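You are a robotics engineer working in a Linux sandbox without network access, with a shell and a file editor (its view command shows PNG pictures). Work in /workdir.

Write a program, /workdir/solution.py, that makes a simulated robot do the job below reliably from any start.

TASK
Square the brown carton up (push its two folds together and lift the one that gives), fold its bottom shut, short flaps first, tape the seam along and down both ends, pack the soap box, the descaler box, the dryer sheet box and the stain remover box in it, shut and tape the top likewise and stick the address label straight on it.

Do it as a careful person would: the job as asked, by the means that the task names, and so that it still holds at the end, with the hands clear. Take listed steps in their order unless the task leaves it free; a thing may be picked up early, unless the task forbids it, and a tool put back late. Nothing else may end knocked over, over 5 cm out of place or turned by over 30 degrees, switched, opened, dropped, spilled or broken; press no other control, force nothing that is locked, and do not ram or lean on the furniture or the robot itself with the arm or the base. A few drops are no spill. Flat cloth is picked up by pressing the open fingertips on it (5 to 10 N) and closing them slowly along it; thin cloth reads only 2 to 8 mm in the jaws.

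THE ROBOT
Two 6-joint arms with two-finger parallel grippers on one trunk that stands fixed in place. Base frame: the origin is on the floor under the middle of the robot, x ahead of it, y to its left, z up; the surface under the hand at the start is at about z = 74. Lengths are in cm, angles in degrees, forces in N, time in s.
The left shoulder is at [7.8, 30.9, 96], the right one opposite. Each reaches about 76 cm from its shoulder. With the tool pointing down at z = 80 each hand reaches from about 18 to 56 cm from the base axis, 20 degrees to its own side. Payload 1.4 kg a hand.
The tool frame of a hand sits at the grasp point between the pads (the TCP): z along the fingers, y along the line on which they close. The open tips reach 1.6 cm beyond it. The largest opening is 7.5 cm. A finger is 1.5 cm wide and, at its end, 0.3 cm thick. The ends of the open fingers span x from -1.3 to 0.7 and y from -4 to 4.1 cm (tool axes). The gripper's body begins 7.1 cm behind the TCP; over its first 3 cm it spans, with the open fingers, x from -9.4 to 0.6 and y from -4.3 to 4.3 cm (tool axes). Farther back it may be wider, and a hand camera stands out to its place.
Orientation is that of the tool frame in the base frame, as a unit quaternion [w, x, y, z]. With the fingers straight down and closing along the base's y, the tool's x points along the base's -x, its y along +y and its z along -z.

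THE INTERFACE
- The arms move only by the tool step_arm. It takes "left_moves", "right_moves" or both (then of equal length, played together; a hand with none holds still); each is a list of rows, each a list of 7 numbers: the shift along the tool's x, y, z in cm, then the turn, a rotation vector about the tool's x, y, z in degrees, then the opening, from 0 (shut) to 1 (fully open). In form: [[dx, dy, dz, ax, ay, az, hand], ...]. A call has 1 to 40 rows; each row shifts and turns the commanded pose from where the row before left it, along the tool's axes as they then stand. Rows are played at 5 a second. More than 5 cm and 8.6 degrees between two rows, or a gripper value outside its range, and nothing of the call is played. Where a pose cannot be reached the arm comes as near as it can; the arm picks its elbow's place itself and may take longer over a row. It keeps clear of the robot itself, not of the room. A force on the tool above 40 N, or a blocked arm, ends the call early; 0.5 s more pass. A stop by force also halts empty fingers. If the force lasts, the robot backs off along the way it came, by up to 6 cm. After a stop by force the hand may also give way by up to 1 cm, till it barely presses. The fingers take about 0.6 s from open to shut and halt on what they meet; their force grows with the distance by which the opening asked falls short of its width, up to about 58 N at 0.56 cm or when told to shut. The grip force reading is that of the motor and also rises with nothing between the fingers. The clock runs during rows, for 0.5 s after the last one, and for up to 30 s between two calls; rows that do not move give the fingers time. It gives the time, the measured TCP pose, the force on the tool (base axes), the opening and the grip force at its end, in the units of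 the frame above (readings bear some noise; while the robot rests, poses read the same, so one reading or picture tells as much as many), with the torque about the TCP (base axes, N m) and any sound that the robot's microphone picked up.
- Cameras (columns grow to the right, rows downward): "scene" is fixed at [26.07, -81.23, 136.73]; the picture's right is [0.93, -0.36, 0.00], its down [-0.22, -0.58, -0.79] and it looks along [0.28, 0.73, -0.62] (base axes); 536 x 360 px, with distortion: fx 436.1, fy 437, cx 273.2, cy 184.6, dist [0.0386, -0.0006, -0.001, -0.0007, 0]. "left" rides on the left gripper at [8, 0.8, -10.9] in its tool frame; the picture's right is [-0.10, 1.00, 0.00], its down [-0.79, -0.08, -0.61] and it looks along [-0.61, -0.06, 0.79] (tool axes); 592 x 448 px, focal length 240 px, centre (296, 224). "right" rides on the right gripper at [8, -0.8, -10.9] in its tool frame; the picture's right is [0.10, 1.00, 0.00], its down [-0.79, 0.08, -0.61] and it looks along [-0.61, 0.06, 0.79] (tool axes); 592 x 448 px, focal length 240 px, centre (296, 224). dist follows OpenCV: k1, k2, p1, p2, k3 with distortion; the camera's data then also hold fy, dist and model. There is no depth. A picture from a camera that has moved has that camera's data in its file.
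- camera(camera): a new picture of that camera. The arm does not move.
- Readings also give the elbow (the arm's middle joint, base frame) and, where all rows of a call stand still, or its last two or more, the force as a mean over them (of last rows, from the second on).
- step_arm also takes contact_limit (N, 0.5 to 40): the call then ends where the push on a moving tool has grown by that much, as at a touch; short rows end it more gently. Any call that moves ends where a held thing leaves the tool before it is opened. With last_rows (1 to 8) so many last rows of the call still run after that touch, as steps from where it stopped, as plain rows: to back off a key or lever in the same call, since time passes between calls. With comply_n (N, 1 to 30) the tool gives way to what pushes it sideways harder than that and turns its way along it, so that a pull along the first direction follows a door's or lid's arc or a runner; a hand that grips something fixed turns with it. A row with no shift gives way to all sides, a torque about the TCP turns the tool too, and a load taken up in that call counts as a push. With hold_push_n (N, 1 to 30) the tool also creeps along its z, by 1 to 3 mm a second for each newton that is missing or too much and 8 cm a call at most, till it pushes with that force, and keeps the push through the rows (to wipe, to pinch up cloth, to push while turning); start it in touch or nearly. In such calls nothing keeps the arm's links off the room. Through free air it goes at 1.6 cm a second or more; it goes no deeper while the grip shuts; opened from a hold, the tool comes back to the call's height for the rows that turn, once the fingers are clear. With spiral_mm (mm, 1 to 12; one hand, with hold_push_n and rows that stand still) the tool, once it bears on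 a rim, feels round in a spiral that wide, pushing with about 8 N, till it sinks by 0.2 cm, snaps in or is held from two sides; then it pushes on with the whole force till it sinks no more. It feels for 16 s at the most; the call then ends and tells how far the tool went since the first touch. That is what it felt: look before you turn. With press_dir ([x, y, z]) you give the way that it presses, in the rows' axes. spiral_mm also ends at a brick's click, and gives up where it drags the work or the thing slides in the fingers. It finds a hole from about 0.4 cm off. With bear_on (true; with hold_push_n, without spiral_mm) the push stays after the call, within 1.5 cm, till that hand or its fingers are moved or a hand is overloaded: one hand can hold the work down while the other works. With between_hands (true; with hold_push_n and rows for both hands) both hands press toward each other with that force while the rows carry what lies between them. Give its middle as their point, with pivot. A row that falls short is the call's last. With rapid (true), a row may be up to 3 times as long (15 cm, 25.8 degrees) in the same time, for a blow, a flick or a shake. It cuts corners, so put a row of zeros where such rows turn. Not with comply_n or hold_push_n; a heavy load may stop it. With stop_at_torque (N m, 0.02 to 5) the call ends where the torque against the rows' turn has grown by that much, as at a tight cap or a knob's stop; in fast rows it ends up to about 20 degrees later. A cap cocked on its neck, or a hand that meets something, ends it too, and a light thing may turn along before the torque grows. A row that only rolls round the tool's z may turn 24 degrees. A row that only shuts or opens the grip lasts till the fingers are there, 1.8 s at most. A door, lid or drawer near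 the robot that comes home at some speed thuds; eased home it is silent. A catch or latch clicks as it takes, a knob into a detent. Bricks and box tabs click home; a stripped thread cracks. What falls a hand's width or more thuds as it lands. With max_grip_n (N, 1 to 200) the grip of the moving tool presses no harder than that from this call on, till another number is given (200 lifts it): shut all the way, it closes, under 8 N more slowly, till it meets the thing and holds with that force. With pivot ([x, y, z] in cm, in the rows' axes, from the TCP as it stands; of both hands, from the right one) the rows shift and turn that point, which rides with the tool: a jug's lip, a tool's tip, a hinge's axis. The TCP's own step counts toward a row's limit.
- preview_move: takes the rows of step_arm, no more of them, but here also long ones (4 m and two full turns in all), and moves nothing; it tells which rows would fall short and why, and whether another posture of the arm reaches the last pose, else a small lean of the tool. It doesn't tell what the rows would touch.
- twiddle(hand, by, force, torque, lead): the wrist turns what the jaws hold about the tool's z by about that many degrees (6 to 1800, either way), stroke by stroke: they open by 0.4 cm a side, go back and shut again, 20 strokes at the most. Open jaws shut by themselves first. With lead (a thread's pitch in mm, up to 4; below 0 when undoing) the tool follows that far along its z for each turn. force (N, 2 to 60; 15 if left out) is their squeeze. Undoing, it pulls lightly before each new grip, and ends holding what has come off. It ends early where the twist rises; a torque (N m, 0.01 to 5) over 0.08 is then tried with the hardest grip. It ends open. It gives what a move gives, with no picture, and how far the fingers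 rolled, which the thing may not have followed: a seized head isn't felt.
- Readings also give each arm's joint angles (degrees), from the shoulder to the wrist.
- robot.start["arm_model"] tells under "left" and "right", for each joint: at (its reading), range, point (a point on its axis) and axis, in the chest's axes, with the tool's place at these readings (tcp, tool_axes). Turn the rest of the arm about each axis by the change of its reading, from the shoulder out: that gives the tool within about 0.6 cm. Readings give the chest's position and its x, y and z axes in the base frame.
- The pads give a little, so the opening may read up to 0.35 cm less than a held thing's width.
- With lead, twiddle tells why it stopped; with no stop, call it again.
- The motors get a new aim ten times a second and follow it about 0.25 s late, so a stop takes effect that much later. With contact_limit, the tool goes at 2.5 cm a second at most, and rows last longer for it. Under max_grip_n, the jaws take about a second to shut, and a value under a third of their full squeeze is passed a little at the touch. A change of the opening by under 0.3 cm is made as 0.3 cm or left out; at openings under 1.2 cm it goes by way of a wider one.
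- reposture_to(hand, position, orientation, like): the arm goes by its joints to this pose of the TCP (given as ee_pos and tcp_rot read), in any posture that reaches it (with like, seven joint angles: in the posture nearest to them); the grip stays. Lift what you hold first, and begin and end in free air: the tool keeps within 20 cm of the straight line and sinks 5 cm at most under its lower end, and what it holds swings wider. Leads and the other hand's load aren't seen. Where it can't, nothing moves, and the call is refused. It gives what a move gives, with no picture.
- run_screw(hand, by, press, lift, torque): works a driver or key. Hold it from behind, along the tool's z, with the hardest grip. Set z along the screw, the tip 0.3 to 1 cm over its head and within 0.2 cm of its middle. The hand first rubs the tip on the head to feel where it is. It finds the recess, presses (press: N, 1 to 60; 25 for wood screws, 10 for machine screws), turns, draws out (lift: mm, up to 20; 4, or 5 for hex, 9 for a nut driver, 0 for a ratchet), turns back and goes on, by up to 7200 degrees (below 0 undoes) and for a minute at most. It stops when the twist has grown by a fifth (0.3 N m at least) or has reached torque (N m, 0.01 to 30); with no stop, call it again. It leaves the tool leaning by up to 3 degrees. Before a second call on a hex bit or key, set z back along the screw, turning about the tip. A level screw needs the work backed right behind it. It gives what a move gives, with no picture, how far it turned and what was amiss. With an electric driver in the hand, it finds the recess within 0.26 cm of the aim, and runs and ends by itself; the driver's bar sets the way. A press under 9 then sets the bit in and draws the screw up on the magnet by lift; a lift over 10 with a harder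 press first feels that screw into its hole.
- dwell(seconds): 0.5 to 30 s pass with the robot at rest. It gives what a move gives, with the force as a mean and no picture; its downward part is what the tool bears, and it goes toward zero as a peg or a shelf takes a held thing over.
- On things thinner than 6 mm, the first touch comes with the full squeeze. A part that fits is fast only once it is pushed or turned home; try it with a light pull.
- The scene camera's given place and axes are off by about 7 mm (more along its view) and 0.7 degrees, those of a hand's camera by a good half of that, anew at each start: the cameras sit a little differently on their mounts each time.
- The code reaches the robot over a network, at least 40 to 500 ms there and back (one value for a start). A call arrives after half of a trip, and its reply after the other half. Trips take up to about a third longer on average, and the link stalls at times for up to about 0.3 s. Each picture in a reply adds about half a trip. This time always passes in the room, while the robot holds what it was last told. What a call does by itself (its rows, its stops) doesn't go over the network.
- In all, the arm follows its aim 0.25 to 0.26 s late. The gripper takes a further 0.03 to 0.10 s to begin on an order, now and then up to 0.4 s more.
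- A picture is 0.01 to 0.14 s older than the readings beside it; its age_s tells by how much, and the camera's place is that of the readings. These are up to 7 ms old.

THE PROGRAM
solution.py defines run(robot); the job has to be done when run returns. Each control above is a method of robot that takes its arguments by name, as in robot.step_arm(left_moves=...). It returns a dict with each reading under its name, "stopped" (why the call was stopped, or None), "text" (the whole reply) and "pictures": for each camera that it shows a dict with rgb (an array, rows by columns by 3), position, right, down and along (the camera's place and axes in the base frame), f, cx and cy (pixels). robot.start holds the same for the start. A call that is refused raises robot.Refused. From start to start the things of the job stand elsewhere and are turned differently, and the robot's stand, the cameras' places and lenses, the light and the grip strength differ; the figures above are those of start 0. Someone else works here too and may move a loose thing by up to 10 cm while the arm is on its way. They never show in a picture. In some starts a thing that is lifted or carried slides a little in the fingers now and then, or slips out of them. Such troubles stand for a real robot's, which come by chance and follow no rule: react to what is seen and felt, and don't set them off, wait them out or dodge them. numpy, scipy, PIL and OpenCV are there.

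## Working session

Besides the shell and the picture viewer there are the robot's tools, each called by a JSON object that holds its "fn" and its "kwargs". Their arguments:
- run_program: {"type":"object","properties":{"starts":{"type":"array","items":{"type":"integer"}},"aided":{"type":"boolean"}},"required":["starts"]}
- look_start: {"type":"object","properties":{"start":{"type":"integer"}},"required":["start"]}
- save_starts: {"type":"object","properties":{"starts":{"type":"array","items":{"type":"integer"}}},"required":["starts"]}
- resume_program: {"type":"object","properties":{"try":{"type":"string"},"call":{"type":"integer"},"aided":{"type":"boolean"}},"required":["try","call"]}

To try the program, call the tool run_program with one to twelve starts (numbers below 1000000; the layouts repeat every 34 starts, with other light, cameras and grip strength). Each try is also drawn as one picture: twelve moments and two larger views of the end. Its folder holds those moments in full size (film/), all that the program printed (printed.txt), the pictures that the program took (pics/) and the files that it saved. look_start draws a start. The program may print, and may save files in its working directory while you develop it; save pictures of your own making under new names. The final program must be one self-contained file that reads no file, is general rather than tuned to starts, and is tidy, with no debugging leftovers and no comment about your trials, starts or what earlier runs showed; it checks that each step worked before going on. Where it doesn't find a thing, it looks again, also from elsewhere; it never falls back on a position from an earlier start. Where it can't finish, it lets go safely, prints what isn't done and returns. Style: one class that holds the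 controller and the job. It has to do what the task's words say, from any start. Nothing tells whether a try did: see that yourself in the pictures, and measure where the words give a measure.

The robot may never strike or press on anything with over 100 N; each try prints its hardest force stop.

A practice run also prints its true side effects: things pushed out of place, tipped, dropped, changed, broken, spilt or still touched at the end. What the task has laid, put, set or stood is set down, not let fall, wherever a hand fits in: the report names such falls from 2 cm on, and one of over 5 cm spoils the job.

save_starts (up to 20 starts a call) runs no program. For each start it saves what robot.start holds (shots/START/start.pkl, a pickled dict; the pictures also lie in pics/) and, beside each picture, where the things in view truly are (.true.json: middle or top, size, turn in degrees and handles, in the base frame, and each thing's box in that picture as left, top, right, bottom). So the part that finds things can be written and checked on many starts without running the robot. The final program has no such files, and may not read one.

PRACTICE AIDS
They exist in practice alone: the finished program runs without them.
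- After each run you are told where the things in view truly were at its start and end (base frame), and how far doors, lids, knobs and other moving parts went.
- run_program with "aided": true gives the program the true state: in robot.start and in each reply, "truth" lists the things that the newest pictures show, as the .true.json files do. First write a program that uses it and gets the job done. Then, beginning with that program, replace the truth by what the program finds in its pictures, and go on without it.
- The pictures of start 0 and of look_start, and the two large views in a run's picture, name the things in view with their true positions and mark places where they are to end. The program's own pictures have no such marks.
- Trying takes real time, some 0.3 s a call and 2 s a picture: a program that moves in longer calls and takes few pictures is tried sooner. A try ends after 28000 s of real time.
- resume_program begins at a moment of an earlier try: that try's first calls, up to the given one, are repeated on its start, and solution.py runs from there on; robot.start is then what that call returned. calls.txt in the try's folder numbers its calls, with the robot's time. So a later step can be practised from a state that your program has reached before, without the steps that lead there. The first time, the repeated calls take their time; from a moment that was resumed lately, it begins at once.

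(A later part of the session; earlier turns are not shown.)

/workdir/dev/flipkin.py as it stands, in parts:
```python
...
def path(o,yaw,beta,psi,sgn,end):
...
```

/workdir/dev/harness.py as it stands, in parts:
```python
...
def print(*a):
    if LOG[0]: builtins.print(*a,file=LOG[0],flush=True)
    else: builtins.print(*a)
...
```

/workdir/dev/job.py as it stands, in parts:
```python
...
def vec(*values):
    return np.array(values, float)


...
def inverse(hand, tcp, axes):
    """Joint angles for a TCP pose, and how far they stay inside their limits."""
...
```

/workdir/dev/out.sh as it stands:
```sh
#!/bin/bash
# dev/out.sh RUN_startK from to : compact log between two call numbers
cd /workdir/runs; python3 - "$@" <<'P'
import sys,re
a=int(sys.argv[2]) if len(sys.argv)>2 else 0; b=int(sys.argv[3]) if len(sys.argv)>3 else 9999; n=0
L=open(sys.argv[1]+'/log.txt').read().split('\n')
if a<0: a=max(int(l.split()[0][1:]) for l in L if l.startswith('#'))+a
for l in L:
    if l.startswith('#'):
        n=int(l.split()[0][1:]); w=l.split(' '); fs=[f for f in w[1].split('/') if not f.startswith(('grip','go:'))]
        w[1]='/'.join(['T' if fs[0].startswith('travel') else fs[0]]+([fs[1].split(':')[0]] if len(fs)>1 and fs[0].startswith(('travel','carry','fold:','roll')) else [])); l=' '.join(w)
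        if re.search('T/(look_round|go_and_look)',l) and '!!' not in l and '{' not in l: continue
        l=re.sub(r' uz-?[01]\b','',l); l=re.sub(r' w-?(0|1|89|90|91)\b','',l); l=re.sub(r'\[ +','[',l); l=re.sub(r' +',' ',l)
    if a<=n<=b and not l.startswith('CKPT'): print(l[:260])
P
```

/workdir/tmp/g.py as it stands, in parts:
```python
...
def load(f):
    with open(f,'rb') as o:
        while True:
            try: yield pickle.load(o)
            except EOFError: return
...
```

View /workdir/runs/077_start22/film.png

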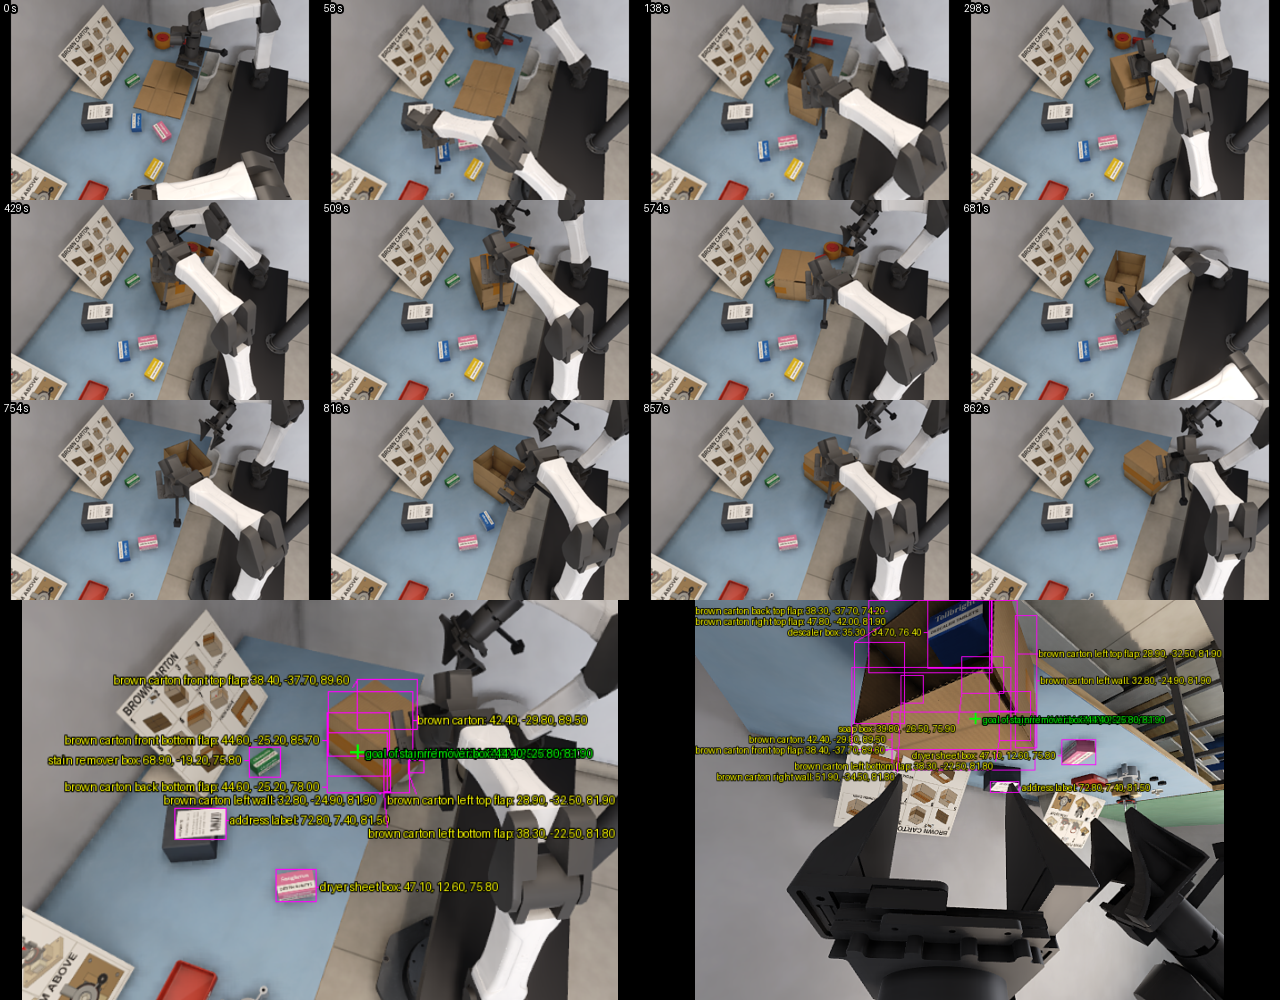

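```bash
cd /workdir; export OMP_NUM_THREADS=1; cat > tmp/t2.py <<'P'
import sys,pickle; sys.path.insert(0,'/workdir/dev')
from harness import *
f=open(f'/workdir/runs/{sys.argv[1]}/log.pkl','rb'); lo,hi=int(sys.argv[2]),int(sys.argv[3]); h=sys.argv[4]
while True:
    try: n,cmd,err,r=pickle.load(f)
    except EOFError: break
    if lo<=n<=hi:
        print(n,'cmd',cmd[h][0],'meas',vec(*r[h+'_ee_pos']),'q',vec(*r[h+'_joint angles']),'want',inverse(h,*cmd[h][:2])[0])
        for l in r['text'].split('\n'):
            if not l.startswith(('left_','right_','chest','t:','truth')) and l.strip(): print('     ',l[:400])
P
python tmp/t2.py 077_start22 270 296 right | cut -c1-420
```

```text
270 cmd [ 49.  -42.9  82.9] meas [ 49.  -43.2  82.9] q [ -7.3  69.5   0.   36.3  86.4 105.3 -49.3] want [ -7.   70.5  34.4  87.8  15.3 -48.6]
      right joints allow a turn about the tool's z of: [0.0, -70.0]
271 cmd [ 49.1 -43.2  82.9] meas [ 49.  -43.2  82.6] q [ -7.3  69.5   0.   36.9  85.8 105.3 -49.3] want [ -7.3  69.5  36.3  86.4  15.2 -49.4]
      right joints allow a turn about the tool's z of: [10.0, -60.0]
272 cmd [ 49.9 -42.2  92.4] meas [ 49.2 -43.1  83.8] q [ -7.2  69.2   0.   34.7  87.9 105.2 -49.3] want [ -6.1  70.6  13.8 108.1  15.  -48.2]
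      right hand out of reach, approached as far as the arm can: row 1 (row 1: joint 4 at its end (1 is at the shoulder); short by 0.7 cm and 0.0 degrees)
      right joints allow a turn about the tool's z of: [0.0, -60.0]
273 cmd [ 49.9 -42.2  92.4] meas [ 48.9 -43.   84.5] q [ -7.2  67.4   0.   36.8  87.6 105.2 -49.5] want [ -6.1  70.6  13.8 108.1  15.  -48.2]
      right hand out of reach, approached as far as the arm can: row 1 (row 1: joint 4 at its end (1 is at the shoulder); short by 1.0 cm and 0.0 degrees)
      right joints allow a turn about the tool's z of: [0.0, -60.0]
274 cmd [ 49.9 -42.2  92.4] meas [ 48.7 -43.1  85.3] q [ -7.3  66.3   0.   37.1  88.3 105.2 -49.5] want [ -6.1  70.6  13.8 108.1  15.  -48.2]
      right hand out of reach, approached as far as the arm can: row 1 (row 1: joint 4 at its end (1 is at the shoulder); short by 1.1 cm and 0.0 degrees)
      right joints allow a turn about the tool's z of: [0.0, -60.0]
275 cmd [ 49.9 -42.2  92.4] meas [ 48.7 -43.   85.8] q [ -7.1  65.6   0.   37.3  88.5 105.2 -49.5] want [ -6.1  70.6  13.8 108.1  15.  -48.2]
      right hand out of reach, approached as far as the arm can: row 1 (row 1: joint 4 at its end (1 is at the shoulder); short by 1.5 cm and 0.0 degrees)
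      right joints allow a turn about the tool's z of: [0.0, -60.0]
276 cmd [ 49.9 -42.2  92.4] meas [ 48.5 -42.8  86.6] q [ -6.9  62.9   0.   40.4  87.4 105.2 -49.6] want [ -6.1  70.6  13.8 108.1  15.  -48.2]
      right hand out of reach, approached as far as the arm can: row 1 (row 1: joint 4 at its end (1 is at the shoulder); short by 1.0 cm and 0.0 degrees)
      right joints allow a turn about the tool's z of: [0.0, -60.0]
277 cmd [ 35.1 -51.6 103.5] meas [ 33.6 -52.5  97.2] q [-41.8   8.5   0.   97.2  54.8  76.5 -31.1] want [-38.6  12.   78.7  70.1 -11.2 -27.3]
      right joints allow a turn about the tool's z of: [160.0, -90.0]
280 cmd [ 50.7 -44.4 101.5] meas [ 48.7 -44.7  95.8] q [-24.6  31.4   0.   70.2  63.9  61.8 -61.7] want [-23.   42.9  37.7  85.5 -27.1 -59.8]
      right joints allow a turn about the tool's z of: [190.0, -50.0]
281 cmd [ 50.7 -44.4 101.5] meas [ 48.7 -44.7  95.8] q [-24.6  31.4   0.   70.2  63.9  61.9 -61.8] want [-23.   42.9  37.7  85.5 -27.1 -59.8]
      left joints allow a turn about the tool's z of: [100.0, -140.0]
285 cmd [ 51.1 -40.8 101.5] meas [ 49.4 -41.   95.6] q [-19.7  28.9   0.   74.7  59.6  63.1 -56.1] want [-18.4  37.7  46.9  79.  -25.7 -54. ]
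      right joints allow a turn about the tool's z of: [180.0, -60.0]
286 cmd [ 51.1 -40.8 101.5] meas [ 49.4 -41.   95.6] q [-19.7  29.    0.   74.7  59.6  63.  -56.1] want [-18.4  37.7  46.9  79.  -25.7 -54. ]
      left joints allow a turn about the tool's z of: [80.0, -160.0]
290 cmd [ 52.4 -37.4 101.5] meas [ 50.6 -37.5  95.7] q [-14.7  28.7   0.   75.   57.4  64.6 -50.8] want [-13.8  37.6  47.3  76.7 -24.3 -49.1]
      right joints allow a turn about the tool's z of: [170.0, -60.0]
291 cmd [ 52.4 -37.4 101.5] meas [ 50.6 -37.5  95.7] q [-14.7  28.6   0.   75.   57.4  64.6 -50.9] want [-13.8  37.6  47.3  76.7 -24.3 -49.1]
      left joints allow a turn about the tool's z of: [130.0, -110.0]
295 cmd [ 52.4 -37.4 101.5] meas [ 50.6 -37.5  95.7] q [-14.7  28.6   0.   75.   57.4  64.6 -50.9] want [-13.8  37.6  47.3  76.7 -24.3 -49.1]
      left joints allow a turn about the tool's z of: [210.0, -30.0]
296 cmd [ 55.4 -33.6  90.2] meas [ 54.1 -34.1  84.8] q [-19.3  54.7   0.   65.   52.9  35.2 -37.8] want [-18.2  55.4  51.3  65.  -53.9 -34.6]
      right joints allow a turn about the tool's z of: [160.0, -80.0]
```

```bash
cd /workdir; dev/out.sh 077_start0 244 275 | cut -c1-150 | sed -E 's/ g0.0[0-9]//g; s/carry:[0-9]*\///' | tail -14; dev/out.sh 077_start0 275 480 | cut -c1-210 | grep -v "reach:\|T/park\|take_box:" | sed -E 's/ C\[[^]]*\] y[0-9]* sk-?[0-9]*$//' | head -70
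```

```text
#263 turn_over L[42.3 -9.6 82.9] e0.8 F3 R[41.8 -31.7 82.4] e0.7 F1 C[42.5 -20.6 86.7] y88 sk-1 
#264 turn_over L[42.3 -9.7 83. ] e1.8 F5 R[41.7 -31.6 82.3] e1.5 F3 C[42.4 -20.6 86.7] y88 sk-1 
#265 turn_over L[42.2 -9.8 83. ] e3.3 F6 R[41.6 -31.5 82.4] e2.8 F7 C[42.5 -20.6 86.7] y88 sk-1 
#266 turn_over L[41.9 -9.7 83.6] e4.0 F6 R[41.5 -31.3 84.5] e2.5 F6 C[42.5 -20.2 88. ] y89 uz-4 w-95 sk-1 
#267 turn_over L[42.4 -9.8 86.7] e3.3 F4 R[42. -31.5 86.7] e2.6 F5 C[45.2 -20.8 83.3] y89 w152 sk-1 
#268 turn_over L[42.2 -9.9 88.8] e3.0 F7 R[41.9 -31.6 89.1] e2.4 F6 C[42. -21. 83.7] y90 uz-2 w117 sk-1 
#269 turn_over L[42.2 -9.9 88.8] e3.0 F7 R[42. -31.6 89. ] e2.4 F6 C[41.8 -21. 83.6] y92 uz-2 w116 sk-1 
#270 turn_over L[42.4 -10. 86.5] e2.8 F6 R[42.2 -31.6 86.2] e2.5 F5 C[41.3 -20.9 81.2] y91 w107 sk-1 
#271 turn_over L[42.1 -9.9 84.1] e3.0 F8 R[42.1 -31.6 84.2] e2.5 F5 C[39.7 -20.9 79.3] y92 sk-1 
#272 turn_over L[42.1 -10. 84. ] e2.2 F9 R[42.1 -31.7 83.9] e2.4 F9 C[39.7 -20.9 79.2] y92 sk-1 
#273 turn_over L[42. -5.7 86.7] e0.3 F1 R[42. -35.9 86.6] e0.7 F1 C[39.8 -20.9 79.2] y92 sk-1 
       lies 0 0 q0.85 [1. 1.]
   saw carton: moved [-2.8 -0.2  0. ] err [-0.5 -0.3  0.2] yaw 0.0 skew -1.2 flaps [1.1 2. ] q0.85
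== pack
       lies 0 0 q0.85 [1. 1.]
   saw carton: moved [-2.8 -0.2  0. ] err [-0.5 -0.3  0.2] yaw 0.0 skew -1.2 flaps [1.1 2. ] q0.85
== pack
#280 T/take_box L[41.4 6.9 85.7] e0.2 F3 g7.20 C[39.7 -20.9 79.2] y92 sk-1 
   saw soap box moved [0.2 0.2 0.1] err [-0.5  0.1  0.1] q0.72
#289 T/move_box L[41.4 -0.1 82.6] e0.4 F6 g4.99 C[39.7 -20.9 79.2] y92 sk-1 
#291 let_go:1652 L[41.3 -0.1 75.8] e0.3 F2 g6.98 C[39.7 -20.9 79.2] y92 sk-1 
#292 move_box:1673 L[41.2 -0.2 84.3] e0.6 F2 g6.98 C[39.7 -20.9 79.2] y92 sk-1 
   moved soap l [41.  7.] -> [41.  0.] 31 c0.0
#294 T/take_box R[42.8 -1.6 85.6] e0.2 F6 g7.20 C[39.7 -20.9 79.2] y92 sk-1 
   saw soap box moved [ -0.2   0.3 180.2] err [-0.8  0.5 -0.8] q0.66
#307 T/take_box R[42.4 -1.1 85.4] e0.3 F2 g7.20 C[39.7 -20.9 79.2] y92 sk-1 
   saw soap box moved [-0. -0.  0.] err [-0.8  0.5 -0.8] q0.66
#320 T/take_box R[42.5 -1.1 85.4] e0.4 F3 g7.20 C[39.7 -20.9 79.2] y92 sk-1 
   saw soap box moved [-0.  0. -0.] err [-0.8  0.5 -0.8] q0.66
#339 T/put_in R[38.3 -15.4 95. ] e0.6 F1 g4.99 C[39.7 -20.9 79.2] y92 sk-1 
#340 put_in:1761 R[42.1 -13.5 77.3] e0.3 F0 g4.99 C[39.7 -20.8 79.2] y92 sk-1 
#341 let_go:1652 R[42.1 -13.5 77.4] e0.3 F0 g5.89 C[39.7 -20.8 79.2] y91 sk-1 
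#342 put_in:1763 R[38.7 -15.4 95. ] e0.6 F2 g5.89 C[39.7 -20.8 79.2] y91 sk-1 
   saw carton: moved [-0.1  0.1  0. ] err [-0.5 -0.2  0.2] yaw -0.3 skew -0.3 flaps [0.7 1.8] q0.87
#349 T/take_box L[48.8 19.1 86.4] e0.3 F4 g7.07 C[39.7 -20.8 79.2] y91 sk-1 
   saw descaler box moved [0.5 0.1 1.3] err [-0.1  0.2  0.4] q0.85
#358 T/move_box L[41.2 -0.2 83.3] e0.3 F4 g4.70 C[39.7 -20.8 79.2] y92 sk-1 
#360 let_go:1652 L[41.4 -0.4 76.5] e0.1 F1 g6.79 C[39.6 -20.9 79.2] y91 sk-1 
#361 move_box:1673 L[41.3 -0.3 84.9] e0.6 F1 g6.79 C[39.7 -20.9 79.2] y91 sk-1 
   moved desc l [48.7 18.8] -> [41.  0.] 31 c0.0
#363 T/take_box R[42.7 -1.4 86.2] e0.2 F5 g6.98 C[39.7 -20.9 79.2] y91 sk-1 
   saw descaler box moved [-0.2  0.4  0.1] err [-0.4  0.5  0.1] q0.52
#374 T/put_in R[38.6 -15.4 94.4] e0.6 F2 g4.70 C[39.7 -20.9 79.2] y91 sk-1 
#375 put_in:1761 R[36.6 -13.6 77.3] e0.3 F1 g4.70 C[39.5 -20.9 79.2] y91 sk-1 
#376 let_go:1652 R[36.5 -13.6 77.3] e0.3 F1 g5.69 C[39. -21. 79.2] y90 sk-1 
#377 put_in:1763 R[38.6 -15.3 94.4] e0.5 F1 g5.69 C[38.9 -21. 79.2] y90 sk-1 
   saw carton: moved [-0.7 -0.2  0. ] err [-0.5 -0.2  0.2] yaw -0.1 skew -0.2 flaps [-0.9  1.9] q0.88
#384 T/take_box L[56.8 27.8 85.7] e0.4 F6 g7.49 C[38.9 -21.1 79.2] y90 sk-1 
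   saw dryer sheet box moved [ 0.1 -0.1 -0.5] err [-0.4  0.3 -0.5] q0.92
#395 T/move_box L[41.2 -0.3 82.9] e0.2 F5 g5.06 C[38.9 -21. 79.2] y90 sk-1 
#397 let_go:1652 L[41.4 -0.4 76. ] e0.1 F1 g7.15 C[38.9 -21. 79.2] y90 sk-1 
#398 move_box:1673 L[41.3 -0.3 84.3] e0.6 F1 g7.15 C[38.9 -21. 79.2] y90 sk-1 
   moved drye l [56. 28.] -> [41.  0.] 30 c0.0
#400 T/take_box R[42.6 -1.2 85.8] e0.5 F4 g7.49 C[38.9 -21. 79.2] y90 sk-1 
   saw dryer sheet box moved [ -0.2  -0.  180.1] err [-0.6  0.5  0.1] q0.66
#413 T/take_box R[42.5 -1.3 85.6] e0.3 F4 g7.49 C[38.9 -21. 79.2] y90 sk-1 
   saw dryer sheet box moved [-0.  -0.   0.1] err [-0.7  0.5  0.2] q0.64
#426 T/take_box R[42.3 -1.3 85.7] e0.4 F4 g7.49 C[38.9 -21. 79.2] y90 sk-1 
   saw dryer sheet box moved [ 0.   0.  -0.2] err [-0.6  0.5  0. ] q0.65
#445 T/put_in R[38.2 -26.3 95.3] e0.6 F3 g5.06 C[38.9 -21. 79.2] y90 sk-1 
#446 put_in:1761 R[41.9 -28.1 77.8] e0.6 F6 g5.06 C[38.9 -21. 79.2] y90 sk-1 
#447 let_go:1652 R[42.4 -28. 78.1] e1.0 F6 g6.05 C[38.9 -21. 79.2] y90 sk-1 
#448 put_in:1763 R[38.2 -26.4 94.8] e0.8 F0 g6.07 C[38.9 -21. 79.2] y90 sk-1 
   saw carton: moved [ 0. -0.  0.] err [-0.5 -0.3  0.2] yaw -0.2 skew -0.2 flaps [-1.1  1.8] q0.87
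#455 T/take_box L[53.6 3.8 85.7] e0.2 F1 g6.25 C[39. -21. 79.2] y90 sk-1 
   saw stain remover box moved [ 0.2 -0.1 -0.3] err [-0.4 -0.1 -0.3] q0.84
#464 T/move_box L[41.5 0. 82.5] e0.5 F2 g3.89 C[38.9 -21. 79.2] y90 sk-1 
#466 let_go:1652 L[41.6 -0.3 76. ] e0.2 F2 g5.99 C[38.9 -21. 79.2] y90 sk-1 
#467 move_box:1673 L[41.4 -0. 84.4] e0.6 F2 g5.99 C[38.9 -21. 79.2] y90 sk-1 
   moved stai l [53.  4.] -> [41.  0.] 41 c0.0
#469 T/take_box R[42.7 -1.6 85.1] e0.5 F2 g6.16 C[38.9 -21. 79.2] y90 sk-1 
   saw stain remover box moved [0.2 0.5 0.5] err [-0.3  0.6  0.5] q0.66
```

View /workdir/runs/077_start0/film.png

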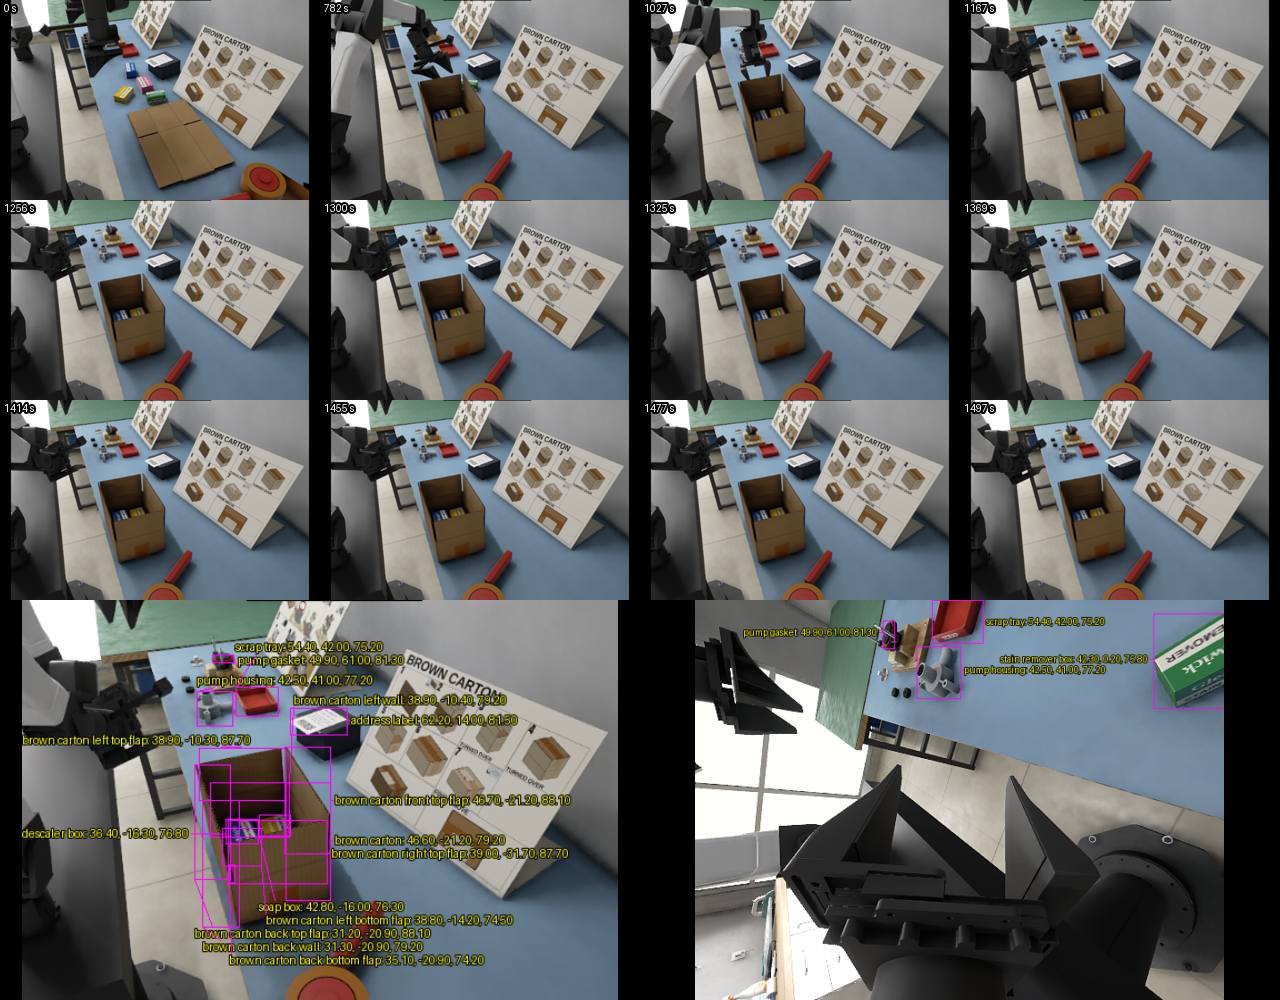

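```bash
cd /workdir; export OMP_NUM_THREADS=1; dev/out.sh 077_start0 469 500 | cut -c1-190 | sed -E 's/ C\[[^]]*\] y[0-9]* sk-?[0-9]*//' | head -24; python tmp/t2.py 077_start0 297 299 right | cut -c1-300;  python tmp/t2.py 077_start0 472 474 right | cut -c1-300
```

```text
#469 T/take_box R[42.7 -1.6 85.1] e0.5 F2 g6.16 
   saw stain remover box moved [0.2 0.5 0.5] err [-0.3  0.6  0.5] q0.66
#472 take_box:1632 R[42.1 -0.9 85.2] e4.3 F2 g6.16 {'right hand out of reach, approached as far as the arm can': 'row 4 (row 4: joint 4 at its end (1 is at the sho
#473 take_box:1632 R[42.1 -0.9 85.1] e4.2 F1 g6.16 {'right hand out of reach, approached as far as the arm can': 'row 1 (row 1: joint 4 at its end (1 is at the sho
#474 take_box:1632 R[42. -0.9 85. ] e4.1 F5 g6.16 {'right hand out of reach, approached as far as the arm can': 'row 1 (row 1: joint 4 at its end (1 is at the shou
#475 take_box:1632 R[41.8 -1.1 84.6] e3.9 F2 g6.16 {'right hand out of reach, approached as far as the arm can': 'row 1 (row 1: joint 4 at its end (1 is at the sho
#476 take_box:1632 R[41.8 -1.1 84.8] e4.0 F1 g6.16 {'right hand out of reach, approached as far as the arm can': 'row 1 (row 1: joint 4 at its end (1 is at the sho
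#477 take_box:1632 R[41.8 -1.3 84.7] e4.0 F0 g6.16 {'right hand out of reach, approached as far as the arm can': 'row 1 (row 1: joint 4 at its end (1 is at the sho
#478 take_box:1632 R[41.5 -1.4 84.4] e3.8 F2 g6.16 {'right hand out of reach, approached as far as the arm can': 'row 1 (row 1: joint 4 at its end (1 is at the sho
#479 take_box:1632 R[41.6 -1.4 84.6] e4.0 F6 g6.16 {'right hand out of reach, approached as far as the arm can': 'row 1 (row 1: joint 4 at its end (1 is at the sho
#480 take_box:1632 R[41.4 -1.4 84.5] e3.9 F3 g6.16 {'right hand out of reach, approached as far as the arm can': 'row 1 (row 1: joint 4 at its end (1 is at the sho
#481 take_box:1632 R[41.4 -1.6 84.6] e4.0 F2 g6.16 {'right hand out of reach, approached as far as the arm can': 'row 1 (row 1: joint 4 at its end (1 is at the sho
#482 take_box:1632 R[41.2 -1.8 84. ] e3.8 F1 g6.16 {'right hand out of reach, approached as far as the arm can': 'row 1 (row 1: joint 4 at its end (1 is at the sho
#483 take_box:1632 R[41.1 -1.9 84.2] e3.9 F1 g6.16 {'right hand out of reach, approached as far as the arm can': 'row 1 (row 1: joint 4 at its end (1 is at the sho
#484 take_box:1632 R[41.1 -1.9 84.2] e3.9 F2 g6.16 {'right hand out of reach, approached as far as the arm can': 'row 1 (row 1: joint 4 at its end (1 is at the sho
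#485 take_box:1632 R[41. -2. 84.] e4.0 F1 g6.16 {'right hand out of reach, approached as far as the arm can': 'row 1 (row 1: joint 4 at its end (1 is at the should
#486 take_box:1632 R[40.8 -2.2 83.7] e4.0 F1 g6.16 {'right hand out of reach, approached as far as the arm can': 'row 1 (row 1: joint 4 at its end (1 is at the sho
#487 take_box:1632 R[40.8 -2.3 83.8] e4.0 F2 g6.16 {'right hand out of reach, approached as far as the arm can': 'row 1 (row 1: joint 4 at its end (1 is at the sho
#488 take_box:1632 R[40.7 -2.3 83.8] e4.0 F5 g6.16 {'right hand out of reach, approached as far as the arm can': 'row 1 (row 1: joint 4 at its end (1 is at the sho
#489 take_box:1632 R[40.7 -2.4 83.8] e4.2 F5 g6.16 {'right hand out of reach, approached as far as the arm can': 'row 1 (row 1: joint 4 at its end (1 is at the sho
#490 take_box:1632 R[40.5 -2.6 83.5] e4.2 F2 g6.16 {'right hand out of reach, approached as far as the arm can': 'row 1 (row 1: joint 4 at its end (1 is at the sho
#491 take_box:1632 R[40.4 -2.8 83.5] e4.4 F2 g6.16 {'right hand out of reach, approached as far as the arm can': 'row 1 (row 1: joint 4 at its end (1 is at the sho
#492 take_box:1632 R[40.4 -2.9 83.5] e4.5 F2 g6.16 {'right hand out of reach, approached as far as the arm can': 'row 1 (row 1: joint 4 at its end (1 is at the sho
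#493 take_box:1632 R[40.3 -3. 83.5] e4.6 F2 g6.16 {'right hand out of reach, approached as far as the arm can': 'row 1 (row 1: joint 4 at its end (1 is at the shou
297 cmd [ 29.3 -45.3 104.3] meas [ 29.4 -45.  104. ] q [-35.1  -9.1   0.   99.7  67.8  77.9 -32. ] want [-35.8  -8.9  98.9  68.4 -12.1 -32.4]
      right joints allow a turn about the tool's z of: [160.0, -90.0]
298 cmd [ 29.3 -45.3 104.3] meas [ 29.4 -45.  104. ] q [-35.2  -9.1   0.   99.7  67.8  77.9 -32. ] want [-35.8  -8.9  98.9  68.4 -12.1 -32.4]
      left joints allow a turn about the tool's z of: [170.0, -70.0]
472 cmd [39.7  1.9 84. ] meas [42.3 -0.2 86.7] q [ 51.3  65.8   0.   36.2  87.3 111.2 -63.7] want [ 30.9  56.6  59.6  69.2 -21.8  71.4]
      right hand out of reach, approached as far as the arm can: row 4 (row 4: joint 4 at its end (1 is at the shoulder); short by 0.3 cm and 7.0 degrees)
      right joints allow a turn about the tool's z of: [0.0, -50.0]
473 cmd [39.7  1.9 84. ] meas [42.3 -0.2 86.7] q [ 51.2  66.3   0.   35.1  87.9 110.8 -63.2] want [ 30.9  56.6  59.6  69.2 -21.8  71.4]
      right hand out of reach, approached as far as the arm can: row 1 (row 1: joint 4 at its end (1 is at the shoulder); short by 0.2 cm and 6.0 degrees)
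      right joints allow a turn about the tool's z of: [0.0, -50.0]
474 cmd [39.7  1.9 84. ] meas [42.1 -0.3 86.5] q [ 51.2  66.2   0.   35.7  87.6 110.8 -62.5] want [ 30.9  56.6  59.6  69.2 -21.8  71.4]
      right hand out of reach, approached as far as the arm can: row 1 (row 1: joint 4 at its end (1 is at the shoulder); short by 0.2 cm and 6.0 degrees)
      right joints allow a turn about the tool's z of: [0.0, -50.0]
```

```bash
cd /workdir; wc -l src/*.py; ls
```

```text
   144 src/a_base.py
    39 src/b_things.py
   187 src/b_vision.py
   204 src/c_control.py
   318 src/d_vision.py
   966 src/e_job.py
  1858 total
dev
pics
runs
shots
solution.py
src
src_073
src_074
src_075
start0
tmp
tools_mont.py
```

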